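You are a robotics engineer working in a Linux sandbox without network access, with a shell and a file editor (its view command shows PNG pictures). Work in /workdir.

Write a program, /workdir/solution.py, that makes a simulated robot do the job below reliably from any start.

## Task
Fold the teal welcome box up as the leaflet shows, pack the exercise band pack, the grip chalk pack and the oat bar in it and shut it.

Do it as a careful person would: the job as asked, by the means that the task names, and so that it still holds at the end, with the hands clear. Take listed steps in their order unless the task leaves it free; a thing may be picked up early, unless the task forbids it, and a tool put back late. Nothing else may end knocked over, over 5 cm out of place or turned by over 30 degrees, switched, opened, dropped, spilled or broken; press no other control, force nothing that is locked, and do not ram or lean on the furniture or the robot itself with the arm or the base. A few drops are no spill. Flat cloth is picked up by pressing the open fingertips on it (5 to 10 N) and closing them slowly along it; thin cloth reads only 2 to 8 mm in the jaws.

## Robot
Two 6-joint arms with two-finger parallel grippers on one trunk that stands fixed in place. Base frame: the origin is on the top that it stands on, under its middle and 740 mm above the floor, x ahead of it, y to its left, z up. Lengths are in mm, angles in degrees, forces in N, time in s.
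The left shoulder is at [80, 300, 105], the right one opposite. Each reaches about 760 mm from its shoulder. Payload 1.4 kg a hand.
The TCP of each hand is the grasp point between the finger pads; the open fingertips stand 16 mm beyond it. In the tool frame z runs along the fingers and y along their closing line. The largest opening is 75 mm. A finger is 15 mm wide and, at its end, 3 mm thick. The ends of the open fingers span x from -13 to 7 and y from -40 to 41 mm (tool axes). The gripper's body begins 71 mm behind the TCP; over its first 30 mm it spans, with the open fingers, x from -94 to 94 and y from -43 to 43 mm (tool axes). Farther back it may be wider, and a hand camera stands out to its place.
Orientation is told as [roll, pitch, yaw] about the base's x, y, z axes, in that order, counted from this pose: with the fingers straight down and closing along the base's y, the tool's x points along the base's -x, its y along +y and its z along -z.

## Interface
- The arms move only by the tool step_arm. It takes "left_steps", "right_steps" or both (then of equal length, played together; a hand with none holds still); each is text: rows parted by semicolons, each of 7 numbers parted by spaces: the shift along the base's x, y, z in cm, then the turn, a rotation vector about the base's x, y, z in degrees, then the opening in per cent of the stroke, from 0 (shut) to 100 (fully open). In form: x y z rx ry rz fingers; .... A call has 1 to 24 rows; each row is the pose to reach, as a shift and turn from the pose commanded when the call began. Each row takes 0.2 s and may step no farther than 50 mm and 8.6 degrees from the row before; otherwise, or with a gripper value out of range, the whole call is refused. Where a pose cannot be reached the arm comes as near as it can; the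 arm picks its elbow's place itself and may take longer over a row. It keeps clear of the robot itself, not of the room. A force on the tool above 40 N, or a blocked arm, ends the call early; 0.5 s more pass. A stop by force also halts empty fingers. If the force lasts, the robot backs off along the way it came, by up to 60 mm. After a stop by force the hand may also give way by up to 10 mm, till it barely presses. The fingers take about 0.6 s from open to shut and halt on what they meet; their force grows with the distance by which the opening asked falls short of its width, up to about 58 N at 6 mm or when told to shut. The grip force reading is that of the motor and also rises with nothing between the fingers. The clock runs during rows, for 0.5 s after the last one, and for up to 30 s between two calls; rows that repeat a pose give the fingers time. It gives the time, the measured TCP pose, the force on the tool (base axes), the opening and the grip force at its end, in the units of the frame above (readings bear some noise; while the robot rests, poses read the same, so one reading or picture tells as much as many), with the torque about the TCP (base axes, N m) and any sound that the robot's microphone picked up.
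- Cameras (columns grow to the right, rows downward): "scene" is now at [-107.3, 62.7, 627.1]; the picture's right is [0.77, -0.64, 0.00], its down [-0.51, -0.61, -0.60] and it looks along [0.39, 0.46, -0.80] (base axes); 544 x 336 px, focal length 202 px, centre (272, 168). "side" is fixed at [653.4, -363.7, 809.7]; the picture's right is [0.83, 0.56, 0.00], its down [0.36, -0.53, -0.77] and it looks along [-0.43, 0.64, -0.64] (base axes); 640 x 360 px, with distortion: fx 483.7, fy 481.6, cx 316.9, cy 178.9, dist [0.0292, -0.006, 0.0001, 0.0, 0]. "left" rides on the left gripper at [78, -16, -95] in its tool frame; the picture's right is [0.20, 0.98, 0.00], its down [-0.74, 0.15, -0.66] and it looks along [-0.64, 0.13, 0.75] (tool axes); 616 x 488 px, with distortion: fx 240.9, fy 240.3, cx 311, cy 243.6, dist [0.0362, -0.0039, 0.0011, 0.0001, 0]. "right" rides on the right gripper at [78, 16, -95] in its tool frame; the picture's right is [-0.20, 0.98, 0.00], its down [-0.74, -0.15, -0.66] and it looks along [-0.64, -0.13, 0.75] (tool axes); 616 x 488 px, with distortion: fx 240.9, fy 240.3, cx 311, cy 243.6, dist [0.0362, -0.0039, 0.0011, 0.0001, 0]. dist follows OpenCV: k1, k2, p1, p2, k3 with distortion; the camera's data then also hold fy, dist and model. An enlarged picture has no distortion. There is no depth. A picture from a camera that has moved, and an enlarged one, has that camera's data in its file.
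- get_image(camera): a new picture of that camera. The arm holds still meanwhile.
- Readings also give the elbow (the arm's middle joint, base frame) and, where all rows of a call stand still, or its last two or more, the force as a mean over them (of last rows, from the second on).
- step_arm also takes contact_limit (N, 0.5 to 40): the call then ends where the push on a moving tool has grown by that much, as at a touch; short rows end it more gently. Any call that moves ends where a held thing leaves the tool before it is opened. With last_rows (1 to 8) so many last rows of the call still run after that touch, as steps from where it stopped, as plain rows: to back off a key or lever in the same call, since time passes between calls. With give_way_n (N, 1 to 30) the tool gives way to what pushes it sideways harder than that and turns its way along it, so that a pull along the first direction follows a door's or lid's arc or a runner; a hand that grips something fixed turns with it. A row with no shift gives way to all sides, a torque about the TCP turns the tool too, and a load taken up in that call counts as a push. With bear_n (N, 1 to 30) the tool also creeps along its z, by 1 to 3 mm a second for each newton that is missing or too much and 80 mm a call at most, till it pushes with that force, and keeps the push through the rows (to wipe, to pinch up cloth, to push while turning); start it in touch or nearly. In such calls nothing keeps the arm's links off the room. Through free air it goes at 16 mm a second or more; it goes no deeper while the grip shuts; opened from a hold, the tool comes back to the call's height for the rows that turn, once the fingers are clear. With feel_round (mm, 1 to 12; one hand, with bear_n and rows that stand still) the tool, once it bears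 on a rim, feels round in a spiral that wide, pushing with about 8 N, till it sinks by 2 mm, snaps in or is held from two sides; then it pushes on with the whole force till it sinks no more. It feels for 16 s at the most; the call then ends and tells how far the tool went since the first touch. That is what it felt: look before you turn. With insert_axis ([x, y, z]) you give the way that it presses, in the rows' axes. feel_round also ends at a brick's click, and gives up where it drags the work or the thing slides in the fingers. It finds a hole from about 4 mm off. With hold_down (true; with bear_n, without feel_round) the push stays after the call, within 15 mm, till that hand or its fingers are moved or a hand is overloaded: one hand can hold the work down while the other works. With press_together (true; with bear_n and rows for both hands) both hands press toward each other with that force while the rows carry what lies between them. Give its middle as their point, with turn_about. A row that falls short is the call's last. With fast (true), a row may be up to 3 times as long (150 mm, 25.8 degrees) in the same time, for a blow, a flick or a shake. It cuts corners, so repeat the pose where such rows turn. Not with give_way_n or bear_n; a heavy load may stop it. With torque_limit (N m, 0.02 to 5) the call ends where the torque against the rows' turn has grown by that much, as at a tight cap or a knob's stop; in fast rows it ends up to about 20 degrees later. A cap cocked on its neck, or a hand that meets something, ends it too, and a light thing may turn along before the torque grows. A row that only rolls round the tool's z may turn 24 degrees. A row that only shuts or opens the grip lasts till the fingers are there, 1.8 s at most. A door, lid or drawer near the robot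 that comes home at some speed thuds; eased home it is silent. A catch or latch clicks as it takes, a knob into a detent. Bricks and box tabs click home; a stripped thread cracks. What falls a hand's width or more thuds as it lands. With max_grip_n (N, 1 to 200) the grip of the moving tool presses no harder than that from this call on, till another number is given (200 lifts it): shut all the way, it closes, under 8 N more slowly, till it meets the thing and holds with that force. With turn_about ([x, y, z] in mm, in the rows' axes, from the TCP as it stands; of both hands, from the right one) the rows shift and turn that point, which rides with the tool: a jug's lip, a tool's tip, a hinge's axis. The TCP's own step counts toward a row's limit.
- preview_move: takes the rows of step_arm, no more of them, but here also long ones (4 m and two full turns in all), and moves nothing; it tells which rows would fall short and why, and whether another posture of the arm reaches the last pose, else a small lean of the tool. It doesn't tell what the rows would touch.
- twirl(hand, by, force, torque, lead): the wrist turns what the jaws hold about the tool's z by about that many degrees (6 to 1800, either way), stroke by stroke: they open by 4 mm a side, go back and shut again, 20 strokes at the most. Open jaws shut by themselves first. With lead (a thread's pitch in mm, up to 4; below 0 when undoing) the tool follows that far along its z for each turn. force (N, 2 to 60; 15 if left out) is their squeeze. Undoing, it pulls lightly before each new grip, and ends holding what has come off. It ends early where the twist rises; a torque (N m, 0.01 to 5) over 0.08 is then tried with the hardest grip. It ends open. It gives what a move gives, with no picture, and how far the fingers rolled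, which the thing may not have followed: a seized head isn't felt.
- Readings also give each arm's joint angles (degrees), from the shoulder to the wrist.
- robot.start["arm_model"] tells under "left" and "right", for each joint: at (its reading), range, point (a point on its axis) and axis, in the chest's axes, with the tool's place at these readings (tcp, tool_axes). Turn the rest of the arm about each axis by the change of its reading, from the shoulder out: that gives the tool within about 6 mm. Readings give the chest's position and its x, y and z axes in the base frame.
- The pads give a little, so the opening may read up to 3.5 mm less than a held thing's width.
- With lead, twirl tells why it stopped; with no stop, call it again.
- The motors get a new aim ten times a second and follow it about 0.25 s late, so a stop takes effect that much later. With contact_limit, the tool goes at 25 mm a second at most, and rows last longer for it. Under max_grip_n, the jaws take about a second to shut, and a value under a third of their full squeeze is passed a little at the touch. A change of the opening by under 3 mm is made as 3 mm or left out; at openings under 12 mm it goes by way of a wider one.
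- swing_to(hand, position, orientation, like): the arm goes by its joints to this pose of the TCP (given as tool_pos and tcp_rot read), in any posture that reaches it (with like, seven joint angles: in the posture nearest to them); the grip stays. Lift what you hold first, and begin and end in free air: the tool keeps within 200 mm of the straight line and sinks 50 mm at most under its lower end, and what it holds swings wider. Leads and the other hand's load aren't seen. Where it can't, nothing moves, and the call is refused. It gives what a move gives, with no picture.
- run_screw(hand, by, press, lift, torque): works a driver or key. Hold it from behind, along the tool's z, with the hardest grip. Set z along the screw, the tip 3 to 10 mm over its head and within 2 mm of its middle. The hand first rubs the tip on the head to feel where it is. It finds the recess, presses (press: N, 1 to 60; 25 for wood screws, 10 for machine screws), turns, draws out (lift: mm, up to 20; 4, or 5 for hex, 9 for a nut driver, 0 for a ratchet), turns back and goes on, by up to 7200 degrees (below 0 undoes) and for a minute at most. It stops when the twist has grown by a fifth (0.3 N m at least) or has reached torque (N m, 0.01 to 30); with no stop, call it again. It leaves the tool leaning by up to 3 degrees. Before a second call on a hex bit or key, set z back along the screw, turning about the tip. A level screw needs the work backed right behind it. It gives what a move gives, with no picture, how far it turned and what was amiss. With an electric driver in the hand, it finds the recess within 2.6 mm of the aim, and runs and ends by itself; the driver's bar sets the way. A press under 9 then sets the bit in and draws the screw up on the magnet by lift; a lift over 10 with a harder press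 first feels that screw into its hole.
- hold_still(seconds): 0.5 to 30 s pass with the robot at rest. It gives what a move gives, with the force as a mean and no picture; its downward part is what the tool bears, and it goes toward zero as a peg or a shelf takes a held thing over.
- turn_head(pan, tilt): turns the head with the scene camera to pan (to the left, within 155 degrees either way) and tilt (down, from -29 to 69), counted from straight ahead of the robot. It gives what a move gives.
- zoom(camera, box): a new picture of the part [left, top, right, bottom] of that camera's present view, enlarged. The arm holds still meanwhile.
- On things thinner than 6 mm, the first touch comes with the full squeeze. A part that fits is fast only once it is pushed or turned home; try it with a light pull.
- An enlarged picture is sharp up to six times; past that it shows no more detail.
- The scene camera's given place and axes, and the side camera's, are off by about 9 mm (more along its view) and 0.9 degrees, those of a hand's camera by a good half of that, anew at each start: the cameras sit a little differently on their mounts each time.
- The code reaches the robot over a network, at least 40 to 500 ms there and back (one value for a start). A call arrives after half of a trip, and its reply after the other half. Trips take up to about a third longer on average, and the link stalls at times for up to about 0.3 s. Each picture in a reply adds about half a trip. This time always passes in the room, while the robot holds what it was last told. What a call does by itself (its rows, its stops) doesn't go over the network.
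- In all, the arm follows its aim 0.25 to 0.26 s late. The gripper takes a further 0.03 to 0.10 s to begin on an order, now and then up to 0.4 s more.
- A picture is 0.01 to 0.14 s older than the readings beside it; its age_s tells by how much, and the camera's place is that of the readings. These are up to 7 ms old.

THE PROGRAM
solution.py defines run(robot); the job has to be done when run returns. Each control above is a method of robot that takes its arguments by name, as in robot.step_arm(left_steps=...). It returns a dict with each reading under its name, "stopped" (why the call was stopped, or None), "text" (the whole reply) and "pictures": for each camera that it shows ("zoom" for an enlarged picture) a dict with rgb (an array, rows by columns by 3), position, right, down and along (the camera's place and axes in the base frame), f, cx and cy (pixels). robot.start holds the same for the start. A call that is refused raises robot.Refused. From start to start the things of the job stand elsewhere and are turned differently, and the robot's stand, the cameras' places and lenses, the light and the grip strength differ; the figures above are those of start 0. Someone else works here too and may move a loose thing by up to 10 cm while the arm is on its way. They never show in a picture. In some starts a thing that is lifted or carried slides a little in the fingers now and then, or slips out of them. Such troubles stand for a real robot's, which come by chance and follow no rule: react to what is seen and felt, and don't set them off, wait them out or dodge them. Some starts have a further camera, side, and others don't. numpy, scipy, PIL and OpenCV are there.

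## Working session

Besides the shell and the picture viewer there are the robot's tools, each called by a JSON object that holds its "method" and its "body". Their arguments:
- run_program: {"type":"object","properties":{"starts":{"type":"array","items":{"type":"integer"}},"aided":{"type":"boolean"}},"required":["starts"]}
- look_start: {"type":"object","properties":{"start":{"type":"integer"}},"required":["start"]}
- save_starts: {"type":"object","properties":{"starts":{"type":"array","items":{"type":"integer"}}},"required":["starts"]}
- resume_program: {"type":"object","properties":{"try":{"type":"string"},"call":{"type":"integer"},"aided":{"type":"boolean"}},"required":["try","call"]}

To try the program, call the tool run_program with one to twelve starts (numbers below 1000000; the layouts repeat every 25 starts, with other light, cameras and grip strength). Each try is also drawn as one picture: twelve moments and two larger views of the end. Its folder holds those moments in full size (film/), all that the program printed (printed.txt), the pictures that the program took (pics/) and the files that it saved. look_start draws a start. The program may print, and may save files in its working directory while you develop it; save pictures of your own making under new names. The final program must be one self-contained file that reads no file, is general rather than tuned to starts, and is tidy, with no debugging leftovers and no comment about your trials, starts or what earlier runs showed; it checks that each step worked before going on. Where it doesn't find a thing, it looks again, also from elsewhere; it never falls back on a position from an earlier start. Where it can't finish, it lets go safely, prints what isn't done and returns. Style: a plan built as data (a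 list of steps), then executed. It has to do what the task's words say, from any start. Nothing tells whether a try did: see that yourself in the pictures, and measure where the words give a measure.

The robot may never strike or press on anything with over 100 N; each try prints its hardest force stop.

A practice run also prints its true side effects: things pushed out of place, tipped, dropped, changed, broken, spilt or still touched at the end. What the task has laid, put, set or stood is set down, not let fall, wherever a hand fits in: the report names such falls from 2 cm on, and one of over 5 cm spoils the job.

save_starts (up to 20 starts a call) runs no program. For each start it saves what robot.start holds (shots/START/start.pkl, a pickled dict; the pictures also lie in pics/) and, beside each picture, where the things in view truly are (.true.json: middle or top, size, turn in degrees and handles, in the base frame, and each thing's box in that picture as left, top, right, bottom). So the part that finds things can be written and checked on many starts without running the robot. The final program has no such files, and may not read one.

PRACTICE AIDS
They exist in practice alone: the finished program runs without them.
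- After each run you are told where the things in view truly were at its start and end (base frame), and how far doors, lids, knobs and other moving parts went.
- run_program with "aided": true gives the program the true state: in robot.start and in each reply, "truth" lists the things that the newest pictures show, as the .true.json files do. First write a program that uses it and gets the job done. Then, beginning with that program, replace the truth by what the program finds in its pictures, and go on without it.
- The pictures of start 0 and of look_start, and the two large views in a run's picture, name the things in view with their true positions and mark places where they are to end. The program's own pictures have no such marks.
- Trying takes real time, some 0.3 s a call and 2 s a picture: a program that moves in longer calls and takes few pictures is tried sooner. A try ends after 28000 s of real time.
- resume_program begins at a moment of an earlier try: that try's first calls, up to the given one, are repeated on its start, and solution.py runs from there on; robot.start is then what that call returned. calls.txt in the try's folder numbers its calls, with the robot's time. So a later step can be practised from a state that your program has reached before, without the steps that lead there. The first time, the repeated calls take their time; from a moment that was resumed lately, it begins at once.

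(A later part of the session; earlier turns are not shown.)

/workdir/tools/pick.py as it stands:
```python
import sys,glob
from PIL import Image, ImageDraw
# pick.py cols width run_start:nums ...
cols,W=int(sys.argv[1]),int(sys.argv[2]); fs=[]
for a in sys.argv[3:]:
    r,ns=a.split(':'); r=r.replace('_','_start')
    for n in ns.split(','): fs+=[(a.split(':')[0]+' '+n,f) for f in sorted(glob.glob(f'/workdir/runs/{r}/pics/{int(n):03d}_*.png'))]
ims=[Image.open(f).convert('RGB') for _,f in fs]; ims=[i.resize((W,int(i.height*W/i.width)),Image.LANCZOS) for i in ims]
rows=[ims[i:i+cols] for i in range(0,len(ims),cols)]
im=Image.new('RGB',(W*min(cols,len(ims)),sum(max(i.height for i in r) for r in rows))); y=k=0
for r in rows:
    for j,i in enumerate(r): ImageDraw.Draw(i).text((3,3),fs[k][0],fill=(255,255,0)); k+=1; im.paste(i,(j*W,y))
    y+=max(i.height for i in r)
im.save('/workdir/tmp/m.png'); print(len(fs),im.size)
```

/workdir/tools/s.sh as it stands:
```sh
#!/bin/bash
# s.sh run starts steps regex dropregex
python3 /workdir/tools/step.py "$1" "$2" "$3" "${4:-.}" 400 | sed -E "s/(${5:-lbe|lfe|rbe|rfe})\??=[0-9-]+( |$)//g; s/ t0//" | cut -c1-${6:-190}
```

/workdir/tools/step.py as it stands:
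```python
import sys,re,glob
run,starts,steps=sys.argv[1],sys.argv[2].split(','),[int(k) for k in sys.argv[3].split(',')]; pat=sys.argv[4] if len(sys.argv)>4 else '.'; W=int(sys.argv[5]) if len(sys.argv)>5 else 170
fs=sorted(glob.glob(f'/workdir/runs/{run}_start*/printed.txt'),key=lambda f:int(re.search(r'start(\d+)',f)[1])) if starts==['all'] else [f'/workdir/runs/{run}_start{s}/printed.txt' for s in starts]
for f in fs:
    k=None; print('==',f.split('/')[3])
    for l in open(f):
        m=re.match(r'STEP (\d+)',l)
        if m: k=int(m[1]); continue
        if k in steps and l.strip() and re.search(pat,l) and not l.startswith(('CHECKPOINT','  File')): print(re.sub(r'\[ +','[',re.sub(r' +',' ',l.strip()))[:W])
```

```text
truly, at the start (base frame, mm): teal welcome box middle [237.0, 194.0, 2.0], turned 80.0 degrees; exercise band pack middle [33.0, 522.0, 17.0], turned 105.0 degrees; teal welcome box inside top [233.0, 195.0, 3.0], turned 80.0 degrees; grip chalk pack middle [121.0, 539.0, 17.0], turned 101.0 degrees; oat bar middle [205.0, 555.0, 16.0], turned 98.0 degrees; teal welcome box right front ear middle [336.0, 287.0, 2.0], turned to -0.0 degrees (shut 90.0, open 0.0); teal welcome box front wall middle [319.0, 180.0, 2.0], turned to -0.0 degrees (shut 90.0, open 0.0); teal welcome box right outer wall middle [257.0, 310.0, 2.0], turned to -0.0 degrees (shut 90.0, open 0.0); teal welcome box right wall top middle [263.0, 342.0, 2.0], turned to 0.0 degrees (shut 90.0, open 0.0); teal welcome box right inner wall middle [268.0, 373.0, 2.0], turned to 0.0 degrees (shut 90.0, open 0.0); teal welcome box right back ear middle [176.0, 315.0, 2.0], turned to 0.0 degrees (shut 90.0, open 0.0); teal welcome box left front ear middle [299.0, 73.0, 2.0], turned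 to -0.0 degrees (shut 90.0, open 0.0); teal welcome box back wall middle [155.0, 209.0, 2.0], turned to -0.0 degrees (shut 90.0, open 0.0); teal welcome box left outer wall middle [217.0, 79.0, 2.0], turned to -0.0 degrees (shut 90.0, open 0.0); teal welcome box left wall top middle [212.0, 47.0, 2.0], turned to 0.0 degrees (shut 90.0, open 0.0); teal welcome box right lid wing middle [92.0, 320.0, 2.0], turned to 0.0 degrees (shut 90.0, open 0.0)
truly, at the end (base frame, mm): teal welcome box middle [243.0, -2.0, 2.0], turned -91.0 degrees; exercise band pack middle [247.0, -4.0, 12.0], turned -91.0 degrees; teal welcome box inside top [247.0, -2.0, 3.0], turned -91.0 degrees; grip chalk pack middle [244.0, 6.0, 29.0], turned -91.0 degrees; oat bar middle [247.0, 6.0, 45.0], turned -91.0 degrees; welcome box board middle [126.0, 540.0, 4.0], turned 101.0 degrees; teal welcome box right wall top middle [242.0, -87.0, 59.0], turned to 92.1 degrees (shut 90.0, open 0.0); teal welcome box left wall top middle [245.0, 83.0, 60.0], turned to 88.3 degrees (shut 90.0, open 0.0); teal welcome box right outer wall middle [242.0, -90.0, 31.0], turned to 89.5 degrees (shut 90.0, open 0.0); teal welcome box left outer wall middle [245.0, 87.0, 31.0], turned to 89.5 degrees (shut 90.0, open 0.0); teal welcome box right front ear middle [212.0, -87.0, 29.0], turned to 89.5 degrees (shut 90.0, open 0.0); teal welcome box right back ear middle [272.0, -87.0, 29.0], turned to 89.7 degrees (shut 90.0, open 0.0); teal welcome box left front ear middle [214.0, 84.0, 29.0], turned to 89.5 degrees (shut 90.0, open 0.0); teal welcome box left back ear middle [274.0, 83.0, 29.0], turned to 89.5 degrees (shut 90.0, open 0.0); teal welcome box right inner wall middle [242.0, -83.0, 31.0],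 turned to 87.2 degrees (shut 90.0, open 0.0); teal welcome box left inner wall middle [245.0, 79.0, 31.0], turned to 91.0 degrees (shut 90.0, open 0.0)
truly, parts that move: teal welcome box right front ear turns from 90 (shut) to 0 (open) degrees: -0 at the start, -6.9 to 156.7 on the way, 89.5 at the end; teal welcome box front wall turns from 90 (shut) to 0 (open) degrees: -0 at the start, -0.1 to 139.7 on the way, 89.2 at the end; teal welcome box right outer wall turns from 90 (shut) to 0 (open) degrees: -0 at the start, -0 to 90.5 on the way, 89.5 at the end; teal welcome box right wall top turns from 90 (shut) to 0 (open) degrees: 0 at the start, 0 to 98.4 on the way, 92.1 at the end; teal welcome box right inner wall turns from 90 (shut) to 0 (open) degrees: 0 at the start, 0 to 108.1 on the way, 87.2 at the end; teal welcome box right back ear turns from 90 (shut) to 0 (open) degrees: 0 at the start, 0 to 160.2 on the way, 89.7 at the end; teal welcome box left front ear turns from 90 (shut) to 0 (open) degrees: -0 at the start, -6.9 to 155.4 on the way, 89.5 at the end; teal welcome box back wall turns from 90 (shut) to 0 (open) degrees: -0 at the start, -0.1 to 131.6 on the way, 91.2 at the end
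                                                                                                                                                                                                                                                                                                                                                                                                                                                                                                                                                                                                                                                                                                                                                                                                                                                                                                                                                                                                                                                                                                                                                                                                                                                                                                                                                                                                                                                                                                                                                                                                                                                                                                                                                                                                                                                                                                                                                                                                                                                                                                                                                                                                                                                                                                                                                              

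box 243,-2,2 y-1 t0 bw?=91 fw?=89 lbe=90 lfe=90 liw=91 llw?=103 low=90 lwt=88 l?=91 rbe=90 rfe=90 riw=87 rlw?=102 row=90 rwt=92 tf?=88 exerc [247.  -4.  12.] y-91 t0 grip  [244.   6.  29.] y-91 t0 oat b [247.   6.  45.] y-91 t0

start 32: the program ran to its end; ended at 1249 s after 596 calls; force stops 0; side effects: none; picture: runs/068_start32/film.png
truly, at the start (base frame, mm): teal welcome box middle [203.0, 163.0, 2.0], turned 90.0 degrees; exercise band pack middle [30.0, 480.0, 17.0], turned 93.0 degrees; teal welcome box inside top [199.0, 163.0, 3.0], turned 90.0 degrees; grip chalk pack middle [120.0, 479.0, 17.0], turned 89.0 degrees; oat bar middle [205.0, 478.0, 16.0], turned 86.0 degrees; teal welcome box right front ear middle [285.0, 271.0, 2.0], turned to -0.0 degrees (shut 90.0, open 0.0); teal welcome box front wall middle [286.0, 163.0, 2.0], turned to 0.0 degrees (shut 90.0, open 0.0); teal welcome box right outer wall middle [203.0, 280.0, 2.0], turned to -0.0 degrees (shut 90.0, open 0.0); teal welcome box right wall top middle [203.0, 313.0, 2.0], turned to 0.0 degrees (shut 90.0, open 0.0); teal welcome box right inner wall middle [204.0, 345.0, 2.0], turned to 0.0 degrees (shut 90.0, open 0.0); teal welcome box left front ear middle [285.0, 54.0, 2.0], turned to -0.0 degrees (shut 90.0, open 0.0); teal welcome box right back ear middle [122.0, 272.0, 2.0], turned to 0.0 degrees (shut 90.0, open 0.0); teal welcome box back wall middle [120.0, 163.0, 2.0], turned to -0.0 degrees (shut 90.0, open 0.0); teal welcome box left outer wall middle [203.0, 45.0, 2.0], turned to -0.0 degrees (shut 90.0, open 0.0); welcome box board middle [125.0, 479.0, 4.0], turned 89.0 degrees; teal welcome box left inner wall middle [203.0, -19.0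, 2.0], turned to 0.0 degrees (shut 90.0, open 0.0)
truly, at the end (base frame, mm): teal welcome box middle [251.0, -2.0, 2.0], turned -90.0 degrees; exercise band pack middle [249.0, 4.0, 12.0], turned -91.0 degrees; teal welcome box inside top [255.0, -2.0, 3.0], turned -90.0 degrees; grip chalk pack middle [252.0, 6.0, 29.0], turned -90.0 degrees; oat bar middle [252.0, 6.0, 45.0], turned -91.0 degrees; welcome box board middle [125.0, 479.0, 4.0], turned 89.0 degrees; teal welcome box right wall top middle [250.0, -88.0, 60.0], turned to 88.5 degrees (shut 90.0, open 0.0); teal welcome box right outer wall middle [250.0, -91.0, 31.0], turned to 89.5 degrees (shut 90.0, open 0.0); teal welcome box left wall top middle [251.0, 83.0, 60.0], turned to 88.2 degrees (shut 90.0, open 0.0); teal welcome box left outer wall middle [251.0, 86.0, 31.0], turned to 89.5 degrees (shut 90.0, open 0.0); teal welcome box right front ear middle [220.0, -87.0, 29.0], turned to 89.7 degrees (shut 90.0, open 0.0); teal welcome box right inner wall middle [250.0, -84.0, 31.0], turned to 90.8 degrees (shut 90.0, open 0.0); teal welcome box right back ear middle [280.0, -87.0, 29.0], turned to 89.8 degrees (shut 90.0, open 0.0); teal welcome box left front ear middle [220.0, 83.0, 29.0], turned to 89.5 degrees (shut 90.0, open 0.0); teal welcome box left back ear middle [281.0, 83.0, 29.0], turned to 89.5 degrees (shut 90.0, open 0.0); teal welcome box left inner wall middle [251.0, 79.0, 31.0], turned to 91.1 degrees (shut 90.0, open 0.0)
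truly, parts that move: teal welcome box right front ear turns from 90 (shut) to 0 (open) degrees: -0 at the start, -7.2 to 162.3 on the way, 89.7 at the end; teal welcome box front wall turns from 90 (shut) to 0 (open) degrees: 0 at the start, 0 to 139.7 on the way, 89.4 at the end; teal welcome box right outer wall turns from 90 (shut) to 0 (open) degrees: -0 at the start, -0 to 90.5 on the way, 89.5 at the end; teal welcome box right wall top turns from 90 (shut) to 0 (open) degrees: 0 at the start, 0 to 98.5 on the way, 88.5 at the end; teal welcome box right inner wall turns from 90 (shut) to 0 (open) degrees: 0 at the start, 0 to 107.4 on the way, 90.8 at the end; teal welcome box left front ear turns from 90 (shut) to 0 (open) degrees: -0 at the start, -7.2 to 156.4 on the way, 89.5 at the end; teal welcome box right back ear turns from 90 (shut) to 0 (open) degrees: 0 at the start, 0 to 161.2 on the way, 89.8 at the end; teal welcome box back wall turns from 90 (shut) to 0 (open) degrees: -0 at the start, -0 to 133.5 on the way, 91 at the end
                                                                                                                                                                                                                                                                                                                                                                                                                                                                                                                                                                                                                                                                                                                                                                                                                                                                                                                                                                                                                                                                                                                                                                                                                                                                                                                                                                                     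                                                                                                                                                                                                                                                                                                                                                                                                                                                                                                                                                                                                                                                                                                                                                                                                                                                                                                                                                                          

box 251,-2,2 y0 t0 bw?=91 fw?=89 lbe=90 lfe=90 liw=91 llw?=103 low=90 lwt=88 l?=92 rbe=90 rfe=90 riw=91 rlw?=103 row=90 rwt=88 tf?=88 exerc [249.   4.  12.] y-91 t0 grip  [252.   6.  29.] y-90 t0 oat b [252.   6.  45.] y-91 t0

start 33: the program ran to its end; ended at 1307 s after 580 calls; force stops 0; side effects: none; picture: runs/068_start33/film.png
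truly, at the start (base frame, mm): teal welcome box middle [196.0, 227.0, 2.0], turned 74.0 degrees; exercise band pack middle [52.0, 501.0, 17.0], turned 110.0 degrees; teal welcome box inside top [192.0, 228.0, 3.0], turned 74.0 degrees; grip chalk pack middle [138.0, 526.0, 17.0], turned 106.0 degrees; oat bar middle [220.0, 549.0, 16.0], turned 103.0 degrees; teal welcome box right front ear middle [305.0, 308.0, 2.0], turned to -0.0 degrees (shut 90.0, open 0.0); teal welcome box front wall middle [275.0, 203.0, 2.0], turned to 0.0 degrees (shut 90.0, open 0.0); teal welcome box right outer wall middle [229.0, 339.0, 2.0], turned to -0.0 degrees (shut 90.0, open 0.0); teal welcome box right wall top middle [238.0, 370.0, 2.0], turned to 0.0 degrees (shut 90.0, open 0.0); teal welcome box right inner wall middle [247.0, 401.0, 2.0], turned to 0.0 degrees (shut 90.0, open 0.0); teal welcome box left front ear middle [243.0, 99.0, 2.0], turned to -0.0 degrees (shut 90.0, open 0.0); teal welcome box right back ear middle [148.0, 354.0, 2.0], turned to 0.0 degrees (shut 90.0, open 0.0); teal welcome box back wall middle [116.0, 250.0, 2.0], turned to -0.0 degrees (shut 90.0, open 0.0); teal welcome box left outer wall middle [162.0, 114.0, 2.0], turned to -0.0 degrees (shut 90.0, open 0.0); teal welcome box left wall top middle [153.0, 83.0, 2.0], turned to 0.0 degrees (shut 90.0, open 0.0); teal welcome box right lid wing middle [65.0, 368.0, 2.0], turned to 0.0 degrees (shut 90.0, open 0.0)
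truly, at the end (base frame, mm): teal welcome box middle [249.0, 1.0, 2.0], turned -90.0 degrees; exercise band pack middle [250.0, 7.0, 12.0], turned -90.0 degrees; teal welcome box inside top [253.0, 1.0, 3.0], turned -90.0 degrees; grip chalk pack middle [250.0, 7.0, 29.0], turned -90.0 degrees; oat bar middle [252.0, 2.0, 45.0], turned -90.0 degrees; welcome box board middle [143.0, 527.0, 4.0], turned 106.0 degrees; teal welcome box left wall top middle [248.0, 86.0, 60.0], turned to 87.1 degrees (shut 90.0, open 0.0); teal welcome box left outer wall middle [248.0, 90.0, 31.0], turned to 89.5 degrees (shut 90.0, open 0.0); teal welcome box right wall top middle [250.0, -84.0, 60.0], turned to 89.7 degrees (shut 90.0, open 0.0); teal welcome box right outer wall middle [250.0, -87.0, 31.0], turned to 89.5 degrees (shut 90.0, open 0.0); teal welcome box left front ear middle [218.0, 86.0, 29.0], turned to 89.5 degrees (shut 90.0, open 0.0); teal welcome box left back ear middle [278.0, 87.0, 29.0], turned to 89.5 degrees (shut 90.0, open 0.0); teal welcome box left inner wall middle [249.0, 83.0, 31.0], turned to 92.2 degrees (shut 90.0, open 0.0); teal welcome box right front ear middle [219.0, -84.0, 29.0], turned to 89.5 degrees (shut 90.0, open 0.0); teal welcome box right inner wall middle [250.0, -80.0, 31.0], turned to 89.6 degrees (shut 90.0, open 0.0); teal welcome box right back ear middle [279.0, -84.0, 29.0], turned to 89.5 degrees (shut 90.0, open 0.0)
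truly, parts that move: teal welcome box right front ear turns from 90 (shut) to 0 (open) degrees: -0 at the start, -7.7 to 157.4 on the way, 89.5 at the end; teal welcome box front wall turns from 90 (shut) to 0 (open) degrees: 0 at the start, 0 to 140.2 on the way, 89.3 at the end; teal welcome box right outer wall turns from 90 (shut) to 0 (open) degrees: -0 at the start, -0 to 90.5 on the way, 89.5 at the end; teal welcome box right wall top turns from 90 (shut) to 0 (open) degrees: 0 at the start, 0 to 98.1 on the way, 89.7 at the end; teal welcome box right inner wall turns from 90 (shut) to 0 (open) degrees: 0 at the start, 0 to 106.5 on the way, 89.6 at the end; teal welcome box left front ear turns from 90 (shut) to 0 (open) degrees: -0 at the start, -7.7 to 154.6 on the way, 89.5 at the end; teal welcome box right back ear turns from 90 (shut) to 0 (open) degrees: 0 at the start, 0 to 160.3 on the way, 89.5 at the end; teal welcome box back wall turns from 90 (shut) to 0 (open) degrees: -0 at the start, -0.1 to 134.1 on the way, 91.1 at the end
                                                                                                                                                                                                                                                                                                                                                                                                                                                                                                                                                                                                                                                                                                                                                                                                                                                                                                                                                                                                                                                                                                                                                                                                                                                                                                                                                                                 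                                                                                                                                                                                                                                                                                                                                                                                                                                                                                                                                                                                                                                                                                                                                                                                                                                                                                                                                
retry#415 the grip chalk pack is not in the jaws
box 249,1,2 y0 t0 bw?=91 fw?=89 lbe=90 lfe=90 liw=92 llw?=103 low=90 lwt=87 l?=91 rbe=90 rfe=90 riw=90 rlw?=99 row=90 rwt=90 tf?=88 exerc [250.   7.  12.] y-90 t0 grip  [250.   7.  29.] y-90 t0 oat b [252.   2.  45.] y-90 t0

start 34: the program ran to its end; ended at 1384 s after 581 calls; force stops 0; side effects: none; picture: runs/068_start34/film.png
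truly, at the start (base frame, mm): teal welcome box middle [243.0, 197.0, 2.0], turned 80.0 degrees; exercise band pack middle [21.0, 606.0, 17.0], turned 76.0 degrees; teal welcome box inside top [239.0, 198.0, 3.0], turned 80.0 degrees; grip chalk pack middle [106.0, 578.0, 17.0], turned 72.0 degrees; oat bar middle [187.0, 552.0, 16.0], turned 69.0 degrees; teal welcome box right front ear middle [342.0, 290.0, 2.0], turned to -0.0 degrees (shut 90.0, open 0.0); teal welcome box front wall middle [324.0, 183.0, 2.0], turned to -0.0 degrees (shut 90.0, open 0.0); teal welcome box right outer wall middle [263.0, 313.0, 2.0], turned to -0.0 degrees (shut 90.0, open 0.0); teal welcome box right wall top middle [269.0, 345.0, 2.0], turned to 0.0 degrees (shut 90.0, open 0.0); teal welcome box right inner wall middle [275.0, 376.0, 2.0], turned to 0.0 degrees (shut 90.0, open 0.0); teal welcome box right back ear middle [181.0, 318.0, 2.0], turned to 0.0 degrees (shut 90.0, open 0.0); teal welcome box left front ear middle [304.0, 76.0, 2.0], turned to -0.0 degrees (shut 90.0, open 0.0); teal welcome box back wall middle [161.0, 212.0, 2.0], turned to -0.0 degrees (shut 90.0, open 0.0); teal welcome box left outer wall middle [222.0, 82.0, 2.0], turned to -0.0 degrees (shut 90.0, open 0.0); teal welcome box right lid wing middle [98.0, 323.0, 2.0], turned to 0.0 degrees (shut 90.0, open 0.0); teal welcome box left wall top middle [217.0, 50.0, 2.0], turned to 0.0 degrees (shut 90.0, open 0.0)
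truly, at the end (base frame, mm): teal welcome box middle [256.0, -10.0, 2.0], turned -90.0 degrees; teal welcome box inside top [260.0, -10.0, 3.0], turned -90.0 degrees; grip chalk pack middle [254.0, 2.0, 29.0], turned -91.0 degrees; oat bar middle [255.0, -4.0, 45.0], turned -90.0 degrees; teal welcome box right wall top middle [255.0, -95.0, 60.0], turned to 88.8 degrees (shut 90.0, open 0.0); teal welcome box right outer wall middle [255.0, -99.0, 31.0], turned to 89.5 degrees (shut 90.0, open 0.0); teal welcome box right front ear middle [225.0, -95.0, 29.0], turned to 89.5 degrees (shut 90.0, open 0.0); teal welcome box right back ear middle [285.0, -95.0, 29.0], turned to 89.6 degrees (shut 90.0, open 0.0); teal welcome box right inner wall middle [255.0, -91.0, 31.0], turned to 90.4 degrees (shut 90.0, open 0.0); teal welcome box right lid wing middle [256.0, -83.0, 36.0], turned to 100.9 degrees (shut 90.0, open 0.0); teal welcome box left wall top middle [256.0, 75.0, 60.0], turned to 87.2 degrees (shut 90.0, open 0.0); teal welcome box left outer wall middle [256.0, 78.0, 31.0], turned to 89.5 degrees (shut 90.0, open 0.0); teal welcome box left front ear middle [226.0, 75.0, 29.0], turned to 89.5 degrees (shut 90.0, open 0.0); teal welcome box left inner wall middle [256.0, 71.0, 31.0], turned to 92.1 degrees (shut 90.0, open 0.0); teal welcome box left back ear middle [286.0, 75.0, 29.0], turned to 89.5 degrees (shut 90.0, open 0.0); teal welcome box left lid wing middle [257.0, 63.0, 36.0], turned to 101.7 degrees (shut 90.0, open 0.0)
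truly, parts that move: teal welcome box right front ear turns from 90 (shut) to 0 (open) degrees: -0 at the start, -8.2 to 158.3 on the way, 89.5 at the end; teal welcome box front wall turns from 90 (shut) to 0 (open) degrees: -0 at the start, -0 to 140.4 on the way, 89.4 at the end; teal welcome box right outer wall turns from 90 (shut) to 0 (open) degrees: -0 at the start, -0 to 90.5 on the way, 89.5 at the end; teal welcome box right wall top turns from 90 (shut) to 0 (open) degrees: 0 at the start, 0 to 98.3 on the way, 88.8 at the end; teal welcome box right inner wall turns from 90 (shut) to 0 (open) degrees: 0 at the start, 0 to 107.9 on the way, 90.4 at the end; teal welcome box right back ear turns from 90 (shut) to 0 (open) degrees: 0 at the start, -0.8 to 161.4 on the way, 89.6 at the end; teal welcome box left front ear turns from 90 (shut) to 0 (open) degrees: -0 at the start, -8.2 to 159.4 on the way, 89.5 at the end; teal welcome box back wall turns from 90 (shut) to 0 (open) degrees: -0 at the start, -0.1 to 134.8 on the way, 91 at the end
                                                                                                                                                                                                                                                                                                                                                                                                                                                                                                                                                                                                                                                                                                                                                                                                                                                                                                                                                                                                                                                                                                                                                                                                                                                                                                                                                                              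                                                                                                                                                                                                                                                                                                                                                                                                                                                                                                                                                                                                                                                                                                                                                                                                                                                                                                                                                                                 

box 256,-10,2 y0 t0 bw?=91 fw?=89 lbe=90 lfe=90 liw=92 llw?=102 low=90 lwt=87 l?=92 rbe=90 rfe=90 riw=90 rlw=101 row=90 rwt=89 tf?=88 exerc [257. -12.  12.] y-91 t0 grip  [254.   2.  29.] y-91 t0 oat b [255.  -4.  45.] y-90 t0

start 35: the program ran to its end; ended at 1246 s after 560 calls; force stops 0; side effects: none; picture: runs/068_start35/film.png
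truly, at the start (base frame, mm): teal welcome box middle [178.0, 208.0, 2.0], turned 90.0 degrees; exercise band pack middle [49.0, 518.0, 17.0], turned 102.0 degrees; teal welcome box inside top [174.0, 208.0, 3.0], turned 90.0 degrees; grip chalk pack middle [138.0, 531.0, 17.0], turned 99.0 degrees; oat bar middle [222.0, 543.0, 16.0], turned 95.0 degrees; teal welcome box right front ear middle [259.0, 317.0, 2.0], turned to -0.0 degrees (shut 90.0, open 0.0); teal welcome box front wall middle [261.0, 208.0, 2.0], turned to 0.0 degrees (shut 90.0, open 0.0); teal welcome box right outer wall middle [178.0, 325.0, 2.0], turned to -0.0 degrees (shut 90.0, open 0.0); teal welcome box right wall top middle [178.0, 358.0, 2.0], turned to 0.0 degrees (shut 90.0, open 0.0); teal welcome box left front ear middle [260.0, 100.0, 2.0], turned to -0.0 degrees (shut 90.0, open 0.0); teal welcome box right inner wall middle [178.0, 390.0, 2.0], turned to 0.0 degrees (shut 90.0, open 0.0); teal welcome box left outer wall middle [179.0, 90.0, 2.0], turned to -0.0 degrees (shut 90.0, open 0.0); teal welcome box right back ear middle [96.0, 316.0, 2.0], turned to 0.0 degrees (shut 90.0, open 0.0); teal welcome box back wall middle [95.0, 208.0, 2.0], turned to -0.0 degrees (shut 90.0, open 0.0); teal welcome box left wall top middle [179.0, 58.0, 2.0], turned to 0.0 degrees (shut 90.0, open 0.0); teal welcome box left inner wall middle [179.0, 26.0, 2.0], turned to 0.0 degrees (shut 90.0, open 0.0)
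truly, at the end (base frame, mm): teal welcome box middle [249.0, 1.0, 2.0], turned -89.0 degrees; exercise band pack middle [251.0, -1.0, 12.0], turned -89.0 degrees; teal welcome box inside top [253.0, 1.0, 3.0], turned -89.0 degrees; grip chalk pack middle [251.0, 2.0, 29.0], turned -89.0 degrees; oat bar middle [252.0, 1.0, 45.0], turned -90.0 degrees; welcome box board middle [142.0, 532.0, 4.0], turned 98.0 degrees; teal welcome box right wall top middle [250.0, -84.0, 60.0], turned to 88.8 degrees (shut 90.0, open 0.0); teal welcome box right outer wall middle [250.0, -88.0, 31.0], turned to 89.5 degrees (shut 90.0, open 0.0); teal welcome box left wall top middle [248.0, 86.0, 60.0], turned to 87.4 degrees (shut 90.0, open 0.0); teal welcome box left outer wall middle [248.0, 89.0, 31.0], turned to 89.5 degrees (shut 90.0, open 0.0); teal welcome box right front ear middle [219.0, -85.0, 29.0], turned to 89.6 degrees (shut 90.0, open 0.0); teal welcome box left front ear middle [217.0, 86.0, 29.0], turned to 89.5 degrees (shut 90.0, open 0.0); teal welcome box right inner wall middle [250.0, -81.0, 31.0], turned to 90.5 degrees (shut 90.0, open 0.0); teal welcome box left inner wall middle [248.0, 82.0, 31.0], turned to 91.9 degrees (shut 90.0, open 0.0); teal welcome box right back ear middle [280.0, -84.0, 29.0], turned to 89.6 degrees (shut 90.0, open 0.0); teal welcome box left back ear middle [278.0, 86.0, 29.0], turned to 89.5 degrees (shut 90.0, open 0.0)
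truly, parts that move: teal welcome box right front ear turns from 90 (shut) to 0 (open) degrees: -0 at the start, -9.1 to 158 on the way, 89.6 at the end; teal welcome box front wall turns from 90 (shut) to 0 (open) degrees: 0 at the start, 0 to 140.8 on the way, 89.4 at the end; teal welcome box right outer wall turns from 90 (shut) to 0 (open) degrees: -0 at the start, -0 to 90.6 on the way, 89.5 at the end; teal welcome box right wall top turns from 90 (shut) to 0 (open) degrees: 0 at the start, -0.1 to 98.2 on the way, 88.8 at the end; teal welcome box left front ear turns from 90 (shut) to 0 (open) degrees: -0 at the start, -9.1 to 155.8 on the way, 89.5 at the end; teal welcome box right inner wall turns from 90 (shut) to 0 (open) degrees: 0 at the start, 0 to 107.8 on the way, 90.5 at the end; teal welcome box left outer wall turns from 90 (shut) to 0 (open) degrees: -0 at the start, -0.6 to 90.5 on the way, 89.5 at the end; teal welcome box right back ear turns from 90 (shut) to 0 (open) degrees: 0 at the start, -1.6 to 160.4 on the way, 89.6 at the end
                                                                                                                                                                                                                                                                                                                                                                                                                                                                                                                                                                                                                                                                                                                                                                                                                                                                                                                                                                                                                                                                                                                                                                                                                                                                                                                                                                        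                                                                                                                                                                                                                                                                                                                                                                                                                                                                                                                                                                                                                                                                                                                                                                                                                                                                                                                                                                                        

box 249,1,2 y1 t0 bw?=91 fw?=89 lbe=90 lfe=90 liw=92 llw?=103 low=90 lwt=87 l?=92 rbe=90 rfe=90 riw=90 rlw?=100 row=90 rwt=89 tf?=88 exerc [251.  -1.  12.] y-89 t0 grip  [251.   2.  29.] y-89 t0 oat b [252.   1.  45.] y-90 t0

start 36: the program ran to its end; ended at 1396 s after 565 calls; force stops 0; side effects: none; picture: runs/068_start36/film.png
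truly, at the start (base frame, mm): teal welcome box middle [215.0, 183.0, 2.0], turned 68.0 degrees; exercise band pack middle [48.0, 537.0, 17.0], turned 117.0 degrees; teal welcome box inside top [211.0, 184.0, 3.0], turned 68.0 degrees; grip chalk pack middle [131.0, 573.0, 17.0], turned 114.0 degrees; oat bar middle [209.0, 606.0, 16.0], turned 110.0 degrees; teal welcome box right front ear middle [331.0, 253.0, 2.0], turned to -0.0 degrees (shut 90.0, open 0.0); teal welcome box right inner wall middle [283.0, 351.0, 2.0], turned to 0.0 degrees (shut 90.0, open 0.0); teal welcome box right wall top middle [271.0, 322.0, 2.0], turned to 0.0 degrees (shut 90.0, open 0.0); teal welcome box right outer wall middle [259.0, 292.0, 2.0], turned to -0.0 degrees (shut 90.0, open 0.0); teal welcome box front wall middle [292.0, 152.0, 2.0], turned to 0.0 degrees (shut 90.0, open 0.0); teal welcome box right back ear middle [180.0, 314.0, 2.0], turned to 0.0 degrees (shut 90.0, open 0.0); teal welcome box back wall middle [138.0, 214.0, 2.0], turned to -0.0 degrees (shut 90.0, open 0.0); teal welcome box left front ear middle [250.0, 52.0, 2.0], turned to -0.0 degrees (shut 90.0, open 0.0); teal welcome box right lid wing middle [99.0, 335.0, 2.0], turned to 0.0 degrees (shut 90.0, open 0.0); teal welcome box left outer wall middle [171.0, 74.0, 2.0], turned to -0.0 degrees (shut 90.0, open 0.0); teal welcome box lid middle [63.0, 244.0, 2.0], turned to -0.0 degrees (shut 90.0, open 0.0)
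truly, at the end (base frame, mm): teal welcome box middle [251.0, 3.0, 2.0], turned -90.0 degrees; exercise band pack middle [254.0, 6.0, 12.0], turned -90.0 degrees; teal welcome box inside top [255.0, 3.0, 3.0], turned -90.0 degrees; grip chalk pack middle [252.0, 10.0, 29.0], turned -90.0 degrees; oat bar middle [252.0, 8.0, 45.0], turned -91.0 degrees; teal welcome box right wall top middle [251.0, -82.0, 60.0], turned to 89.9 degrees (shut 90.0, open 0.0); teal welcome box right outer wall middle [251.0, -85.0, 31.0], turned to 89.5 degrees (shut 90.0, open 0.0); teal welcome box left wall top middle [251.0, 88.0, 60.0], turned to 88.0 degrees (shut 90.0, open 0.0); teal welcome box left outer wall middle [251.0, 92.0, 31.0], turned to 89.5 degrees (shut 90.0, open 0.0); teal welcome box right front ear middle [220.0, -82.0, 30.0], turned to 90.0 degrees (shut 90.0, open 0.0); teal welcome box left front ear middle [220.0, 88.0, 30.0], turned to 89.5 degrees (shut 90.0, open 0.0); teal welcome box right inner wall middle [251.0, -78.0, 31.0], turned to 89.4 degrees (shut 90.0, open 0.0); teal welcome box right back ear middle [280.0, -82.0, 29.0], turned to 90.1 degrees (shut 90.0, open 0.0); teal welcome box left inner wall middle [251.0, 84.0, 31.0], turned to 91.3 degrees (shut 90.0, open 0.0); teal welcome box left back ear middle [281.0, 88.0, 29.0], turned to 89.5 degrees (shut 90.0, open 0.0); teal welcome box right lid wing middle [251.0, -70.0, 36.0], turned to 100.3 degrees (shut 90.0, open 0.0)
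truly, parts that move: teal welcome box right front ear turns from 90 (shut) to 0 (open) degrees: -0 at the start, -8.1 to 157.2 on the way, 90 at the end; teal welcome box right inner wall turns from 90 (shut) to 0 (open) degrees: 0 at the start, 0 to 104.2 on the way, 89.4 at the end; teal welcome box right wall top turns from 90 (shut) to 0 (open) degrees: 0 at the start, 0 to 98.2 on the way, 89.9 at the end; teal welcome box right outer wall turns from 90 (shut) to 0 (open) degrees: -0 at the start, -0 to 90.5 on the way, 89.5 at the end; teal welcome box front wall turns from 90 (shut) to 0 (open) degrees: 0 at the start, 0 to 140.3 on the way, 89.2 at the end; teal welcome box right back ear turns from 90 (shut) to 0 (open) degrees: 0 at the start, 0 to 159.5 on the way, 90.1 at the end; teal welcome box back wall turns from 90 (shut) to 0 (open) degrees: -0 at the start, -0 to 133.6 on the way, 91.2 at the end; teal welcome box left front ear turns from 90 (shut) to 0 (open) degrees: -0 at the start, -8.1 to 158.1 on the way, 89.5 at the end
                                                                                                                                                                                                                                                                                                                                                                                                                                                                                                                                                                                                                                                                                                                                                                                                                                                                                                                                                                                                                                                                                                                                                                                                                                                                                                                                                                                     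                                                                                                                                                                                                                                                                                                                                                                                                                                                                                                                                                                                                                                                                                                                                                                                                                                                                                                                                                                            

box 251,3,2 y0 t0 bw?=91 fw?=89 lbe=90 lfe=90 liw=91 llw?=103 low=90 lwt=88 l?=91 rbe=90 rfe=90 riw=89 rlw=100 row=90 rwt=90 tf?=88 exerc [254.   6.  12.] y-90 t0 grip  [252.  10.  29.] y-90 t0 oat b [252.   8.  45.] y-91 t0

start 37: the program ran to its end; ended at 1271 s after 584 calls; force stops 0; side effects: none; picture: runs/068_start37/film.png
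truly, at the start (base frame, mm): teal welcome box middle [199.0, 216.0, 2.0], turned 103.0 degrees; exercise band pack middle [18.0, 498.0, 17.0], turned 106.0 degrees; teal welcome box inside top [195.0, 215.0, 3.0], turned 103.0 degrees; grip chalk pack middle [105.0, 517.0, 17.0], turned 103.0 degrees; oat bar middle [188.0, 536.0, 16.0], turned 99.0 degrees; teal welcome box front wall middle [280.0, 235.0, 2.0], turned to 0.0 degrees (shut 90.0, open 0.0); teal welcome box right front ear middle [253.0, 341.0, 2.0], turned to -0.0 degrees (shut 90.0, open 0.0); teal welcome box left front ear middle [304.0, 129.0, 2.0], turned to -0.0 degrees (shut 90.0, open 0.0); teal welcome box right outer wall middle [172.0, 330.0, 2.0], turned to -0.0 degrees (shut 90.0, open 0.0); teal welcome box right wall top middle [164.0, 362.0, 2.0], turned to 0.0 degrees (shut 90.0, open 0.0); teal welcome box left outer wall middle [227.0, 102.0, 2.0], turned to -0.0 degrees (shut 90.0, open 0.0); teal welcome box right inner wall middle [157.0, 393.0, 2.0], turned to 0.0 degrees (shut 90.0, open 0.0); teal welcome box left wall top middle [234.0, 70.0, 2.0], turned to 0.0 degrees (shut 90.0, open 0.0); teal welcome box back wall middle [118.0, 197.0, 2.0], turned to -0.0 degrees (shut 90.0, open 0.0); teal welcome box left inner wall middle [242.0, 39.0, 2.0], turned to 0.0 degrees (shut 90.0, open 0.0); teal welcome box right back ear middle [95.0, 302.0, 2.0], turned to 0.0 degrees (shut 90.0, open 0.0)
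truly, at the end (base frame, mm): teal welcome box middle [257.0, 1.0, 2.0], turned -95.0 degrees; exercise band pack middle [262.0, 1.0, 12.0], turned -95.0 degrees; teal welcome box inside top [261.0, 1.0, 3.0], turned -95.0 degrees; grip chalk pack middle [259.0, -1.0, 29.0], turned -94.0 degrees; oat bar middle [234.0, 161.0, 8.0], turned -94.0 degrees; welcome box board middle [110.0, 518.0, 4.0], turned 103.0 degrees; teal welcome box right lid wing middle [303.0, -102.0, 113.0], turned to 0.1 degrees (shut 90.0, open 0.0); teal welcome box right wall top middle [249.0, -84.0, 60.0], turned to 89.3 degrees (shut 90.0, open 0.0); teal welcome box left wall top middle [265.0, 86.0, 60.0], turned to 89.1 degrees (shut 90.0, open 0.0); teal welcome box left front ear middle [234.0, 88.0, 29.0], turned to 89.5 degrees (shut 90.0, open 0.0); teal welcome box right outer wall middle [248.0, -87.0, 31.0], turned to 89.5 degrees (shut 90.0, open 0.0); teal welcome box left outer wall middle [265.0, 89.0, 31.0], turned to 89.5 degrees (shut 90.0, open 0.0); teal welcome box left lid wing middle [322.0, 93.0, 113.0], turned to 0.2 degrees (shut 90.0, open 0.0); teal welcome box right back ear middle [279.0, -87.0, 29.0], turned to 89.5 degrees (shut 90.0, open 0.0); teal welcome box right front ear middle [218.0, -81.0, 29.0], turned to 89.5 degrees (shut 90.0, open 0.0); teal welcome box right inner wall middle [249.0, -80.0, 31.0], turned to 90.0 degrees (shut 90.0, open 0.0)
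truly, parts that move: teal welcome box front wall turns from 90 (shut) to 0 (open) degrees: 0 at the start, 0 to 140 on the way, 90.2 at the end; teal welcome box right front ear turns from 90 (shut) to 0 (open) degrees: -0 at the start, -7.4 to 158 on the way, 89.5 at the end; teal welcome box left front ear turns from 90 (shut) to 0 (open) degrees: -0 at the start, -7.4 to 154.8 on the way, 89.5 at the end; teal welcome box right outer wall turns from 90 (shut) to 0 (open) degrees: -0 at the start, -0.1 to 90.5 on the way, 89.5 at the end; teal welcome box right wall top turns from 90 (shut) to 0 (open) degrees: 0 at the start, 0 to 98.3 on the way, 89.3 at the end; teal welcome box left outer wall turns from 90 (shut) to 0 (open) degrees: -0 at the start, -0.6 to 90.6 on the way, 89.5 at the end; teal welcome box right inner wall turns from 90 (shut) to 0 (open) degrees: 0 at the start, 0 to 105.5 on the way, 90 at the end; teal welcome box left wall top turns from 90 (shut) to 0 (open) degrees: 0 at the start, -0.1 to 91.9 on the way, 89.1 at the end
                                                                                                                                                                                                                                                                                                                                                                                                                                                                                                                                                                                                                                                                                                                                                                                                                                                                                                                                                                                                                                                                                                                                                                                                                                                                                                                                                                               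                                                                                                                                                                                                                                                                                                                                                                                                                                                                                                                                                                                                                                                                                                                                                           
retry#436 the oat bar does not get to the box | retry#475 the oat bar is not to be seen | retry#510 the oat bar is not to be seen | retry#545 the oat bar is not to be seen | retry#581 the oat bar is not to be seen | FAILED 11 pack the oat bar
box 257,1,2 y-5 t0 bw?=90 fw?=90 lbe?=90 lfe=90 liw?=90 low=90 lwt=89 rbe=90 rfe=90 riw=90 row=90 rwt=89 exerc [262.   1.  12.] y-95 t0 grip  [259.  -1.  29.] y-94 t0 oat b [234. 161.   8.] y-94 t0
```

```bash
cd /workdir; tools/s.sh 068 37 11 '.' 'lbe|lfe|rbe|rfe|bw|fw|liw|riw|low|row|lwt|rwt|llw|rlw' 170 | cut -c1-200 | head -32; ls runs/068_start37/pics | grep left.png | tail -24 | tr '\n' ' '
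```

```text
== 068_start37
seen #419 [248.6 2.6 -0.5] 147/182 | box 249,2,2 y-1 
pack oat bar (array([185.5, 535.4, 101. ]), np.float64(1.8003840741415098))
touch [185.5 535.4 6.7] [183.7 534.1 6.7] 0.0 (array([187. , 537.4, 98.7]), np.float64(0.6329070893042447))
shut 31.8 6.4
exerc [254. 2. 12.] y-90 grip [252. 0. 29.] y-90 t0 oat b [187. 537. 48.] y101 t0
seen #434 [248.5 2.6 -0.4] 228/256 | box 249,2,2 y-1 
STOP call 435 stopped in row 4 (left hand): the held thing left the tool; the commanded pose is now the
Could not pack the oat bar: the oat bar does not get to the box.
TB bring_pack:1587 < put_in:1939 < attempt:1784
box 249,2,2 y-1 exerc [254. 2. 12.] y-90 t0 grip [252. 0. 29.] y-90 t0 oat b [234. 161. 8.] y-94 t0
seen #441 [248.5 2.6 -0.4] 226/256 | box 249,2,2 y-1 
pack oat bar None
pack oat bar (array([225.9, 153.7, 97.7]), np.float64(6.771888573689289))
pack oat bar (array([225.8, 160.6, 95.6]), np.float64(4.9787072650090165))
pack oat bar (array([226.2, 159.5, 275.6]), np.float64(5.218145811046775))
pack oat bar (array([225.9, 159.1, 97.6]), np.float64(5.1213795578243015))
Could not pack the oat bar: the oat bar is not to be seen.
TB spot_pack:1536 < pick:1555 < put_in:1937 < attempt:1784
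box 249,2,2 y-1 exerc [254. 2. 12.] y-90 t0 grip [252. 0. 29.] y-90 t0 oat b [234. 161. 8.] y-94 t0
seen #478 [248.7 2.6 -0.4] 227/256 | box 249,2,2 y-1 
pack oat bar (array([226.9, 151.2, 96.8]), np.float64(8.196064706632825))
pack oat bar (array([226.6, 159.6, 275.3]), np.float64(5.023523411820814))
pack oat bar (array([225.8, 160.5, 275.1]), np.float64(4.935092468603193))
pack oat bar (array([225.8, 161.2, 94.8]), np.float64(4.981376433023928))
Could not pack the oat bar: the oat bar is not to be seen.
TB spot_pack:1536 < pick:1555 < put_in:1937 < attempt:1784
box 249,2,2 y-1 exerc [254. 2. 12.] y-90 t0 grip [252. 0. 29.] y-90 t0 oat b [234. 161. 8.] y-94 t0
seen #513 [248.8 2.6 -0.5] 194/256 | box 249,2,2 y-1 
pack oat bar (array([222.7, 146.9, 111.2]), np.float64(12.33545261699649))
pack oat bar (array([224.8, 159.1, 275.6]), np.float64(5.065916204780551))
pack oat bar (array([226.3, 160.1, 275.6]), np.float64(5.092742306705528))
579_left.png 581_left.png 583_left.png 585_left.png 587_left.png 589_left.png 592_left.png 594_left.png 597_left.png 603_left.png 606_left.png 608_left.png 610_left.png 612_left.png 614_left.png 616_left.png 618_left.png 620_left.png 623_left.png 625_left.png 627_left.png 629_left.png 631_left.png 634_left.png 
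```

```bash
cd /workdir && tools/s.sh 068 29,30,33 10 'pack |touch|shut|STOP|SOUND|Could|TB|box .*exerc|packed' 'lbe|lfe|rbe|rfe|bw|fw|liw|riw|low|row|lwt|rwt|llw|rlw' 210 | sed -E 's/np.float64|array|exerc[^g]*//g' | head -50; tools/s.sh 068 29 15 'seen|Could' 'lbe|lfe|rbe|rfe|bw|fw|liw|riw|low|row|lwt|rwt|llw|rlw' 170
```

```text
== 068_start29
pack grip chalk pack (([142.9, 559.6, 105.9]), (0.7050320107809109))
touch [142.9 559.6 6.5] [140.7 555.9 6.5] 0.0 (([144. , 558.8, 106.6]), (0.9717324601233635))
shut 39.8 6.2
STOP call 428 stopped in row 7 (left hand): the held thing left the tool; the commanded pose is now the
Could not pack the grip chalk pack: the grip chalk pack does not get to the box.
TB bring_pack:1587 < put_in:1939 < attempt:1784
box 253,4,2 y1 grip [175. 537. 17.] y89 t0 oat b [224. 586. 16.] y105 t0
pack grip chalk pack (([174.7, 536.4, 87.5]), (0.7126179476066702))
touch [174.7 536.4 6.7] [171.8 534.5 6.7] 0.0 (([175.3, 535.3, 87.9]), (0.9859635709831098))
shut 39.8 6.7
packed grip chalk pack [2.2 2.9 0. ] (([252. , 4.2, 90.9]), (0.9035606022355777)) grip [255. 6. 29.] y-89 t0 oat b [224. 586. 16.] y105 t0
== 068_start30
pack grip chalk pack (([90.3, 574.4, 97.5]), (0.5432022675045141))
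touch [90.3 574.4 7.2] [90.2 572.1 7.2] 0.0 (([20.3, 571.2, 125. ]), (5.485518718361472))
Could not pack the grip chalk pack: the grip chalk pack is not in the jaws.
TB pick:1574 < put_in:1937 < attempt:1784
box 249,6,2 y0 grip [30. 579. 17.] y102 t0 oat b [183. 587. 16.] y96 t0
pack grip chalk pack (([21. , 580.6, 101.4]), (0.47191492507922345))
touch [21. 580.6 7.2] [20. 579.5 7.2] 0.0 (([20.9, 579.5, 102. ]), (0.6523931986208804))
shut 39.7 6.8
packed grip chalk pack [2.5 3.4 0. ] (([239.9, 8.1, 88.2]), (0.8872854257678188)) grip [251. 9. 29.] y-90 t0 oat b [183. 587. 16.] y96 t0
== 068_start33
pack grip chalk pack (([135.8, 527.5, 104.7]), (0.6311689651023091))
touch [135.8 527.5 6.9] [133.4 523.4 6.9] 0.0 (([51.7, 517.4, 145.6]), (5.4359198191808265))
Could not pack the grip chalk pack: the grip chalk pack is not in the jaws.
TB pick:1574 < put_in:1937 < attempt:1784
box 250,5,2 y0 grip [55. 529. 16.] y107 t0 oat b [220. 549. 16.] y103 t0
pack grip chalk pack (([52.5, 531.5, 105.6]), (0.6173233466126329))
touch [52.5 531.5 7.4] [52.6 527.7 7.4] 0.0 (([52.5, 530.3, 105.3]), (0.7663447245900288))
shut 39.9 5.9
packed grip chalk pack [0.6 6. 0. ] (([245.3, 10.3, 88.5]), (0.6679604276027411)) grip [250. 10. 29.] y-90 t0 oat b [220. 549. 16.] y103 t0
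== 068_start29
seen #563 [248.3 -1.8 -0.2] 184/232 | box 251,0,2 y0 tf=45
seen #598 [247.7 -3.3 -0.2] 132/173 l=87 t=90 [86, 76, -8, -21, -2, -12, -12, -22] | box 252,0,2 y0 l=92 tf=88
Could not shut the lid: the lid is not folded far enough.
seen #604 [246.9 -2.8 -0.3] 134/173 l=88 t=90 [88, 81, -9, -25, -7, -15, -14, -25] | box 252,0,2 y0 l=92 tf=88
seen #617 [246.7 -2.3 -0.4] 130/168 l=88 t=90 [86, 75, -22, -38, -21, -35, -22, -36] | box 252,0,2 y0 l=92 tf=88
```

```bash
cd /workdir && tools/s.sh 068 all 15 'seen.* t=' 'lbe|lfe|rbe|rfe|liw|riw|low|row|lwt|rwt|llw|rlw' 150 | grep seen; python3 tools/pick.py 2 616 068_37:585,587,589,592
```

```text
seen #555 [252. 1.4 0.8] 125/154 l=87 t=90 [47, 38, -68, -72, -67, -78, -130, -161] | box 256,2,2 y0 bw=91 fw=89 l=91 tf=88
seen #583 [248.8 -6.3 -1.3] 136/168 l=87 t=90 [102, 92, -11, -52, -41, -50, -60, -88] | box 252,-5,2 y-1 bw=91 fw=89 l=91 tf=88
seen #565 [256.9 -14.4 -0.5] 126/138 l=89 t=90 [104, 104, -25, -22, -14, -17, -72, -105] | box 256,-12,2 y-1 bw=91 fw=89 l=92 tf=88
seen #598 [247.7 -3.3 -0.2] 132/173 l=87 t=90 [86, 76, -8, -21, -2, -12, -12, -22] | box 252,0,2 y0 bw=91 fw=89 l=92 tf=88
seen #604 [246.9 -2.8 -0.3] 134/173 l=88 t=90 [88, 81, -9, -25, -7, -15, -14, -25] | box 252,0,2 y0 bw=91 fw=89 l=92 tf=88
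seen #617 [246.7 -2.3 -0.4] 130/168 l=88 t=90 [86, 75, -22, -38, -21, -35, -22, -36] | box 252,0,2 y0 bw=91 fw=89 l=92 tf=88
seen #599 [235.3 -1.9 -0.6] 131/158 l=88 t=90 [99, 89, -34, -7, -20, -10, -94, -113] | box 248,-1,2 y0 bw=91 fw=89 l=92 tf=88
seen #593 [229.3 -0.8 -0.7] 128/175 l=88 t=90 [83, 76, -19, -72, -63, -70, -152, -143] | box 243,-2,2 y-1 bw=91 fw=89 l=91 tf=88
seen #595 [244. -2.3 -0.2] 148/180 l=88 t=98 [77, 100, -48, -41, -43, -44, -70, -94] | box 251,-2,2 y0 bw=91 fw=89 l=92 tf=88
seen #579 [243. -0.5 0.7] 141/186 l=87 t=90 [88, 64, -39, -70, -78, -89, -140, -179] | box 249,1,2 y0 bw=91 fw=89 l=91 tf=88
seen #580 [244.7 -11. -0.4] 123/135 l=90 t=90 [104, 97, -4, -37, -26, -66, -69, -72] | box 256,-10,2 y0 bw=91 fw=89 l=92 tf=88
seen #559 [256.5 -2.2 0.2] 132/163 l=88 t=90 [98, 90, 37, 56, 56, 54, -37, -70] | box 249,1,2 y1 bw=91 fw=89 l=92 tf=88
seen #564 [246.1 -2.7 -1. ] 142/170 l=88 t=98 [83, 94, -65, -16, -16, -36, -42, -58] | box 251,3,2 y0 bw=91 fw=89 l=91 tf=88
4 (1232, 976)
```

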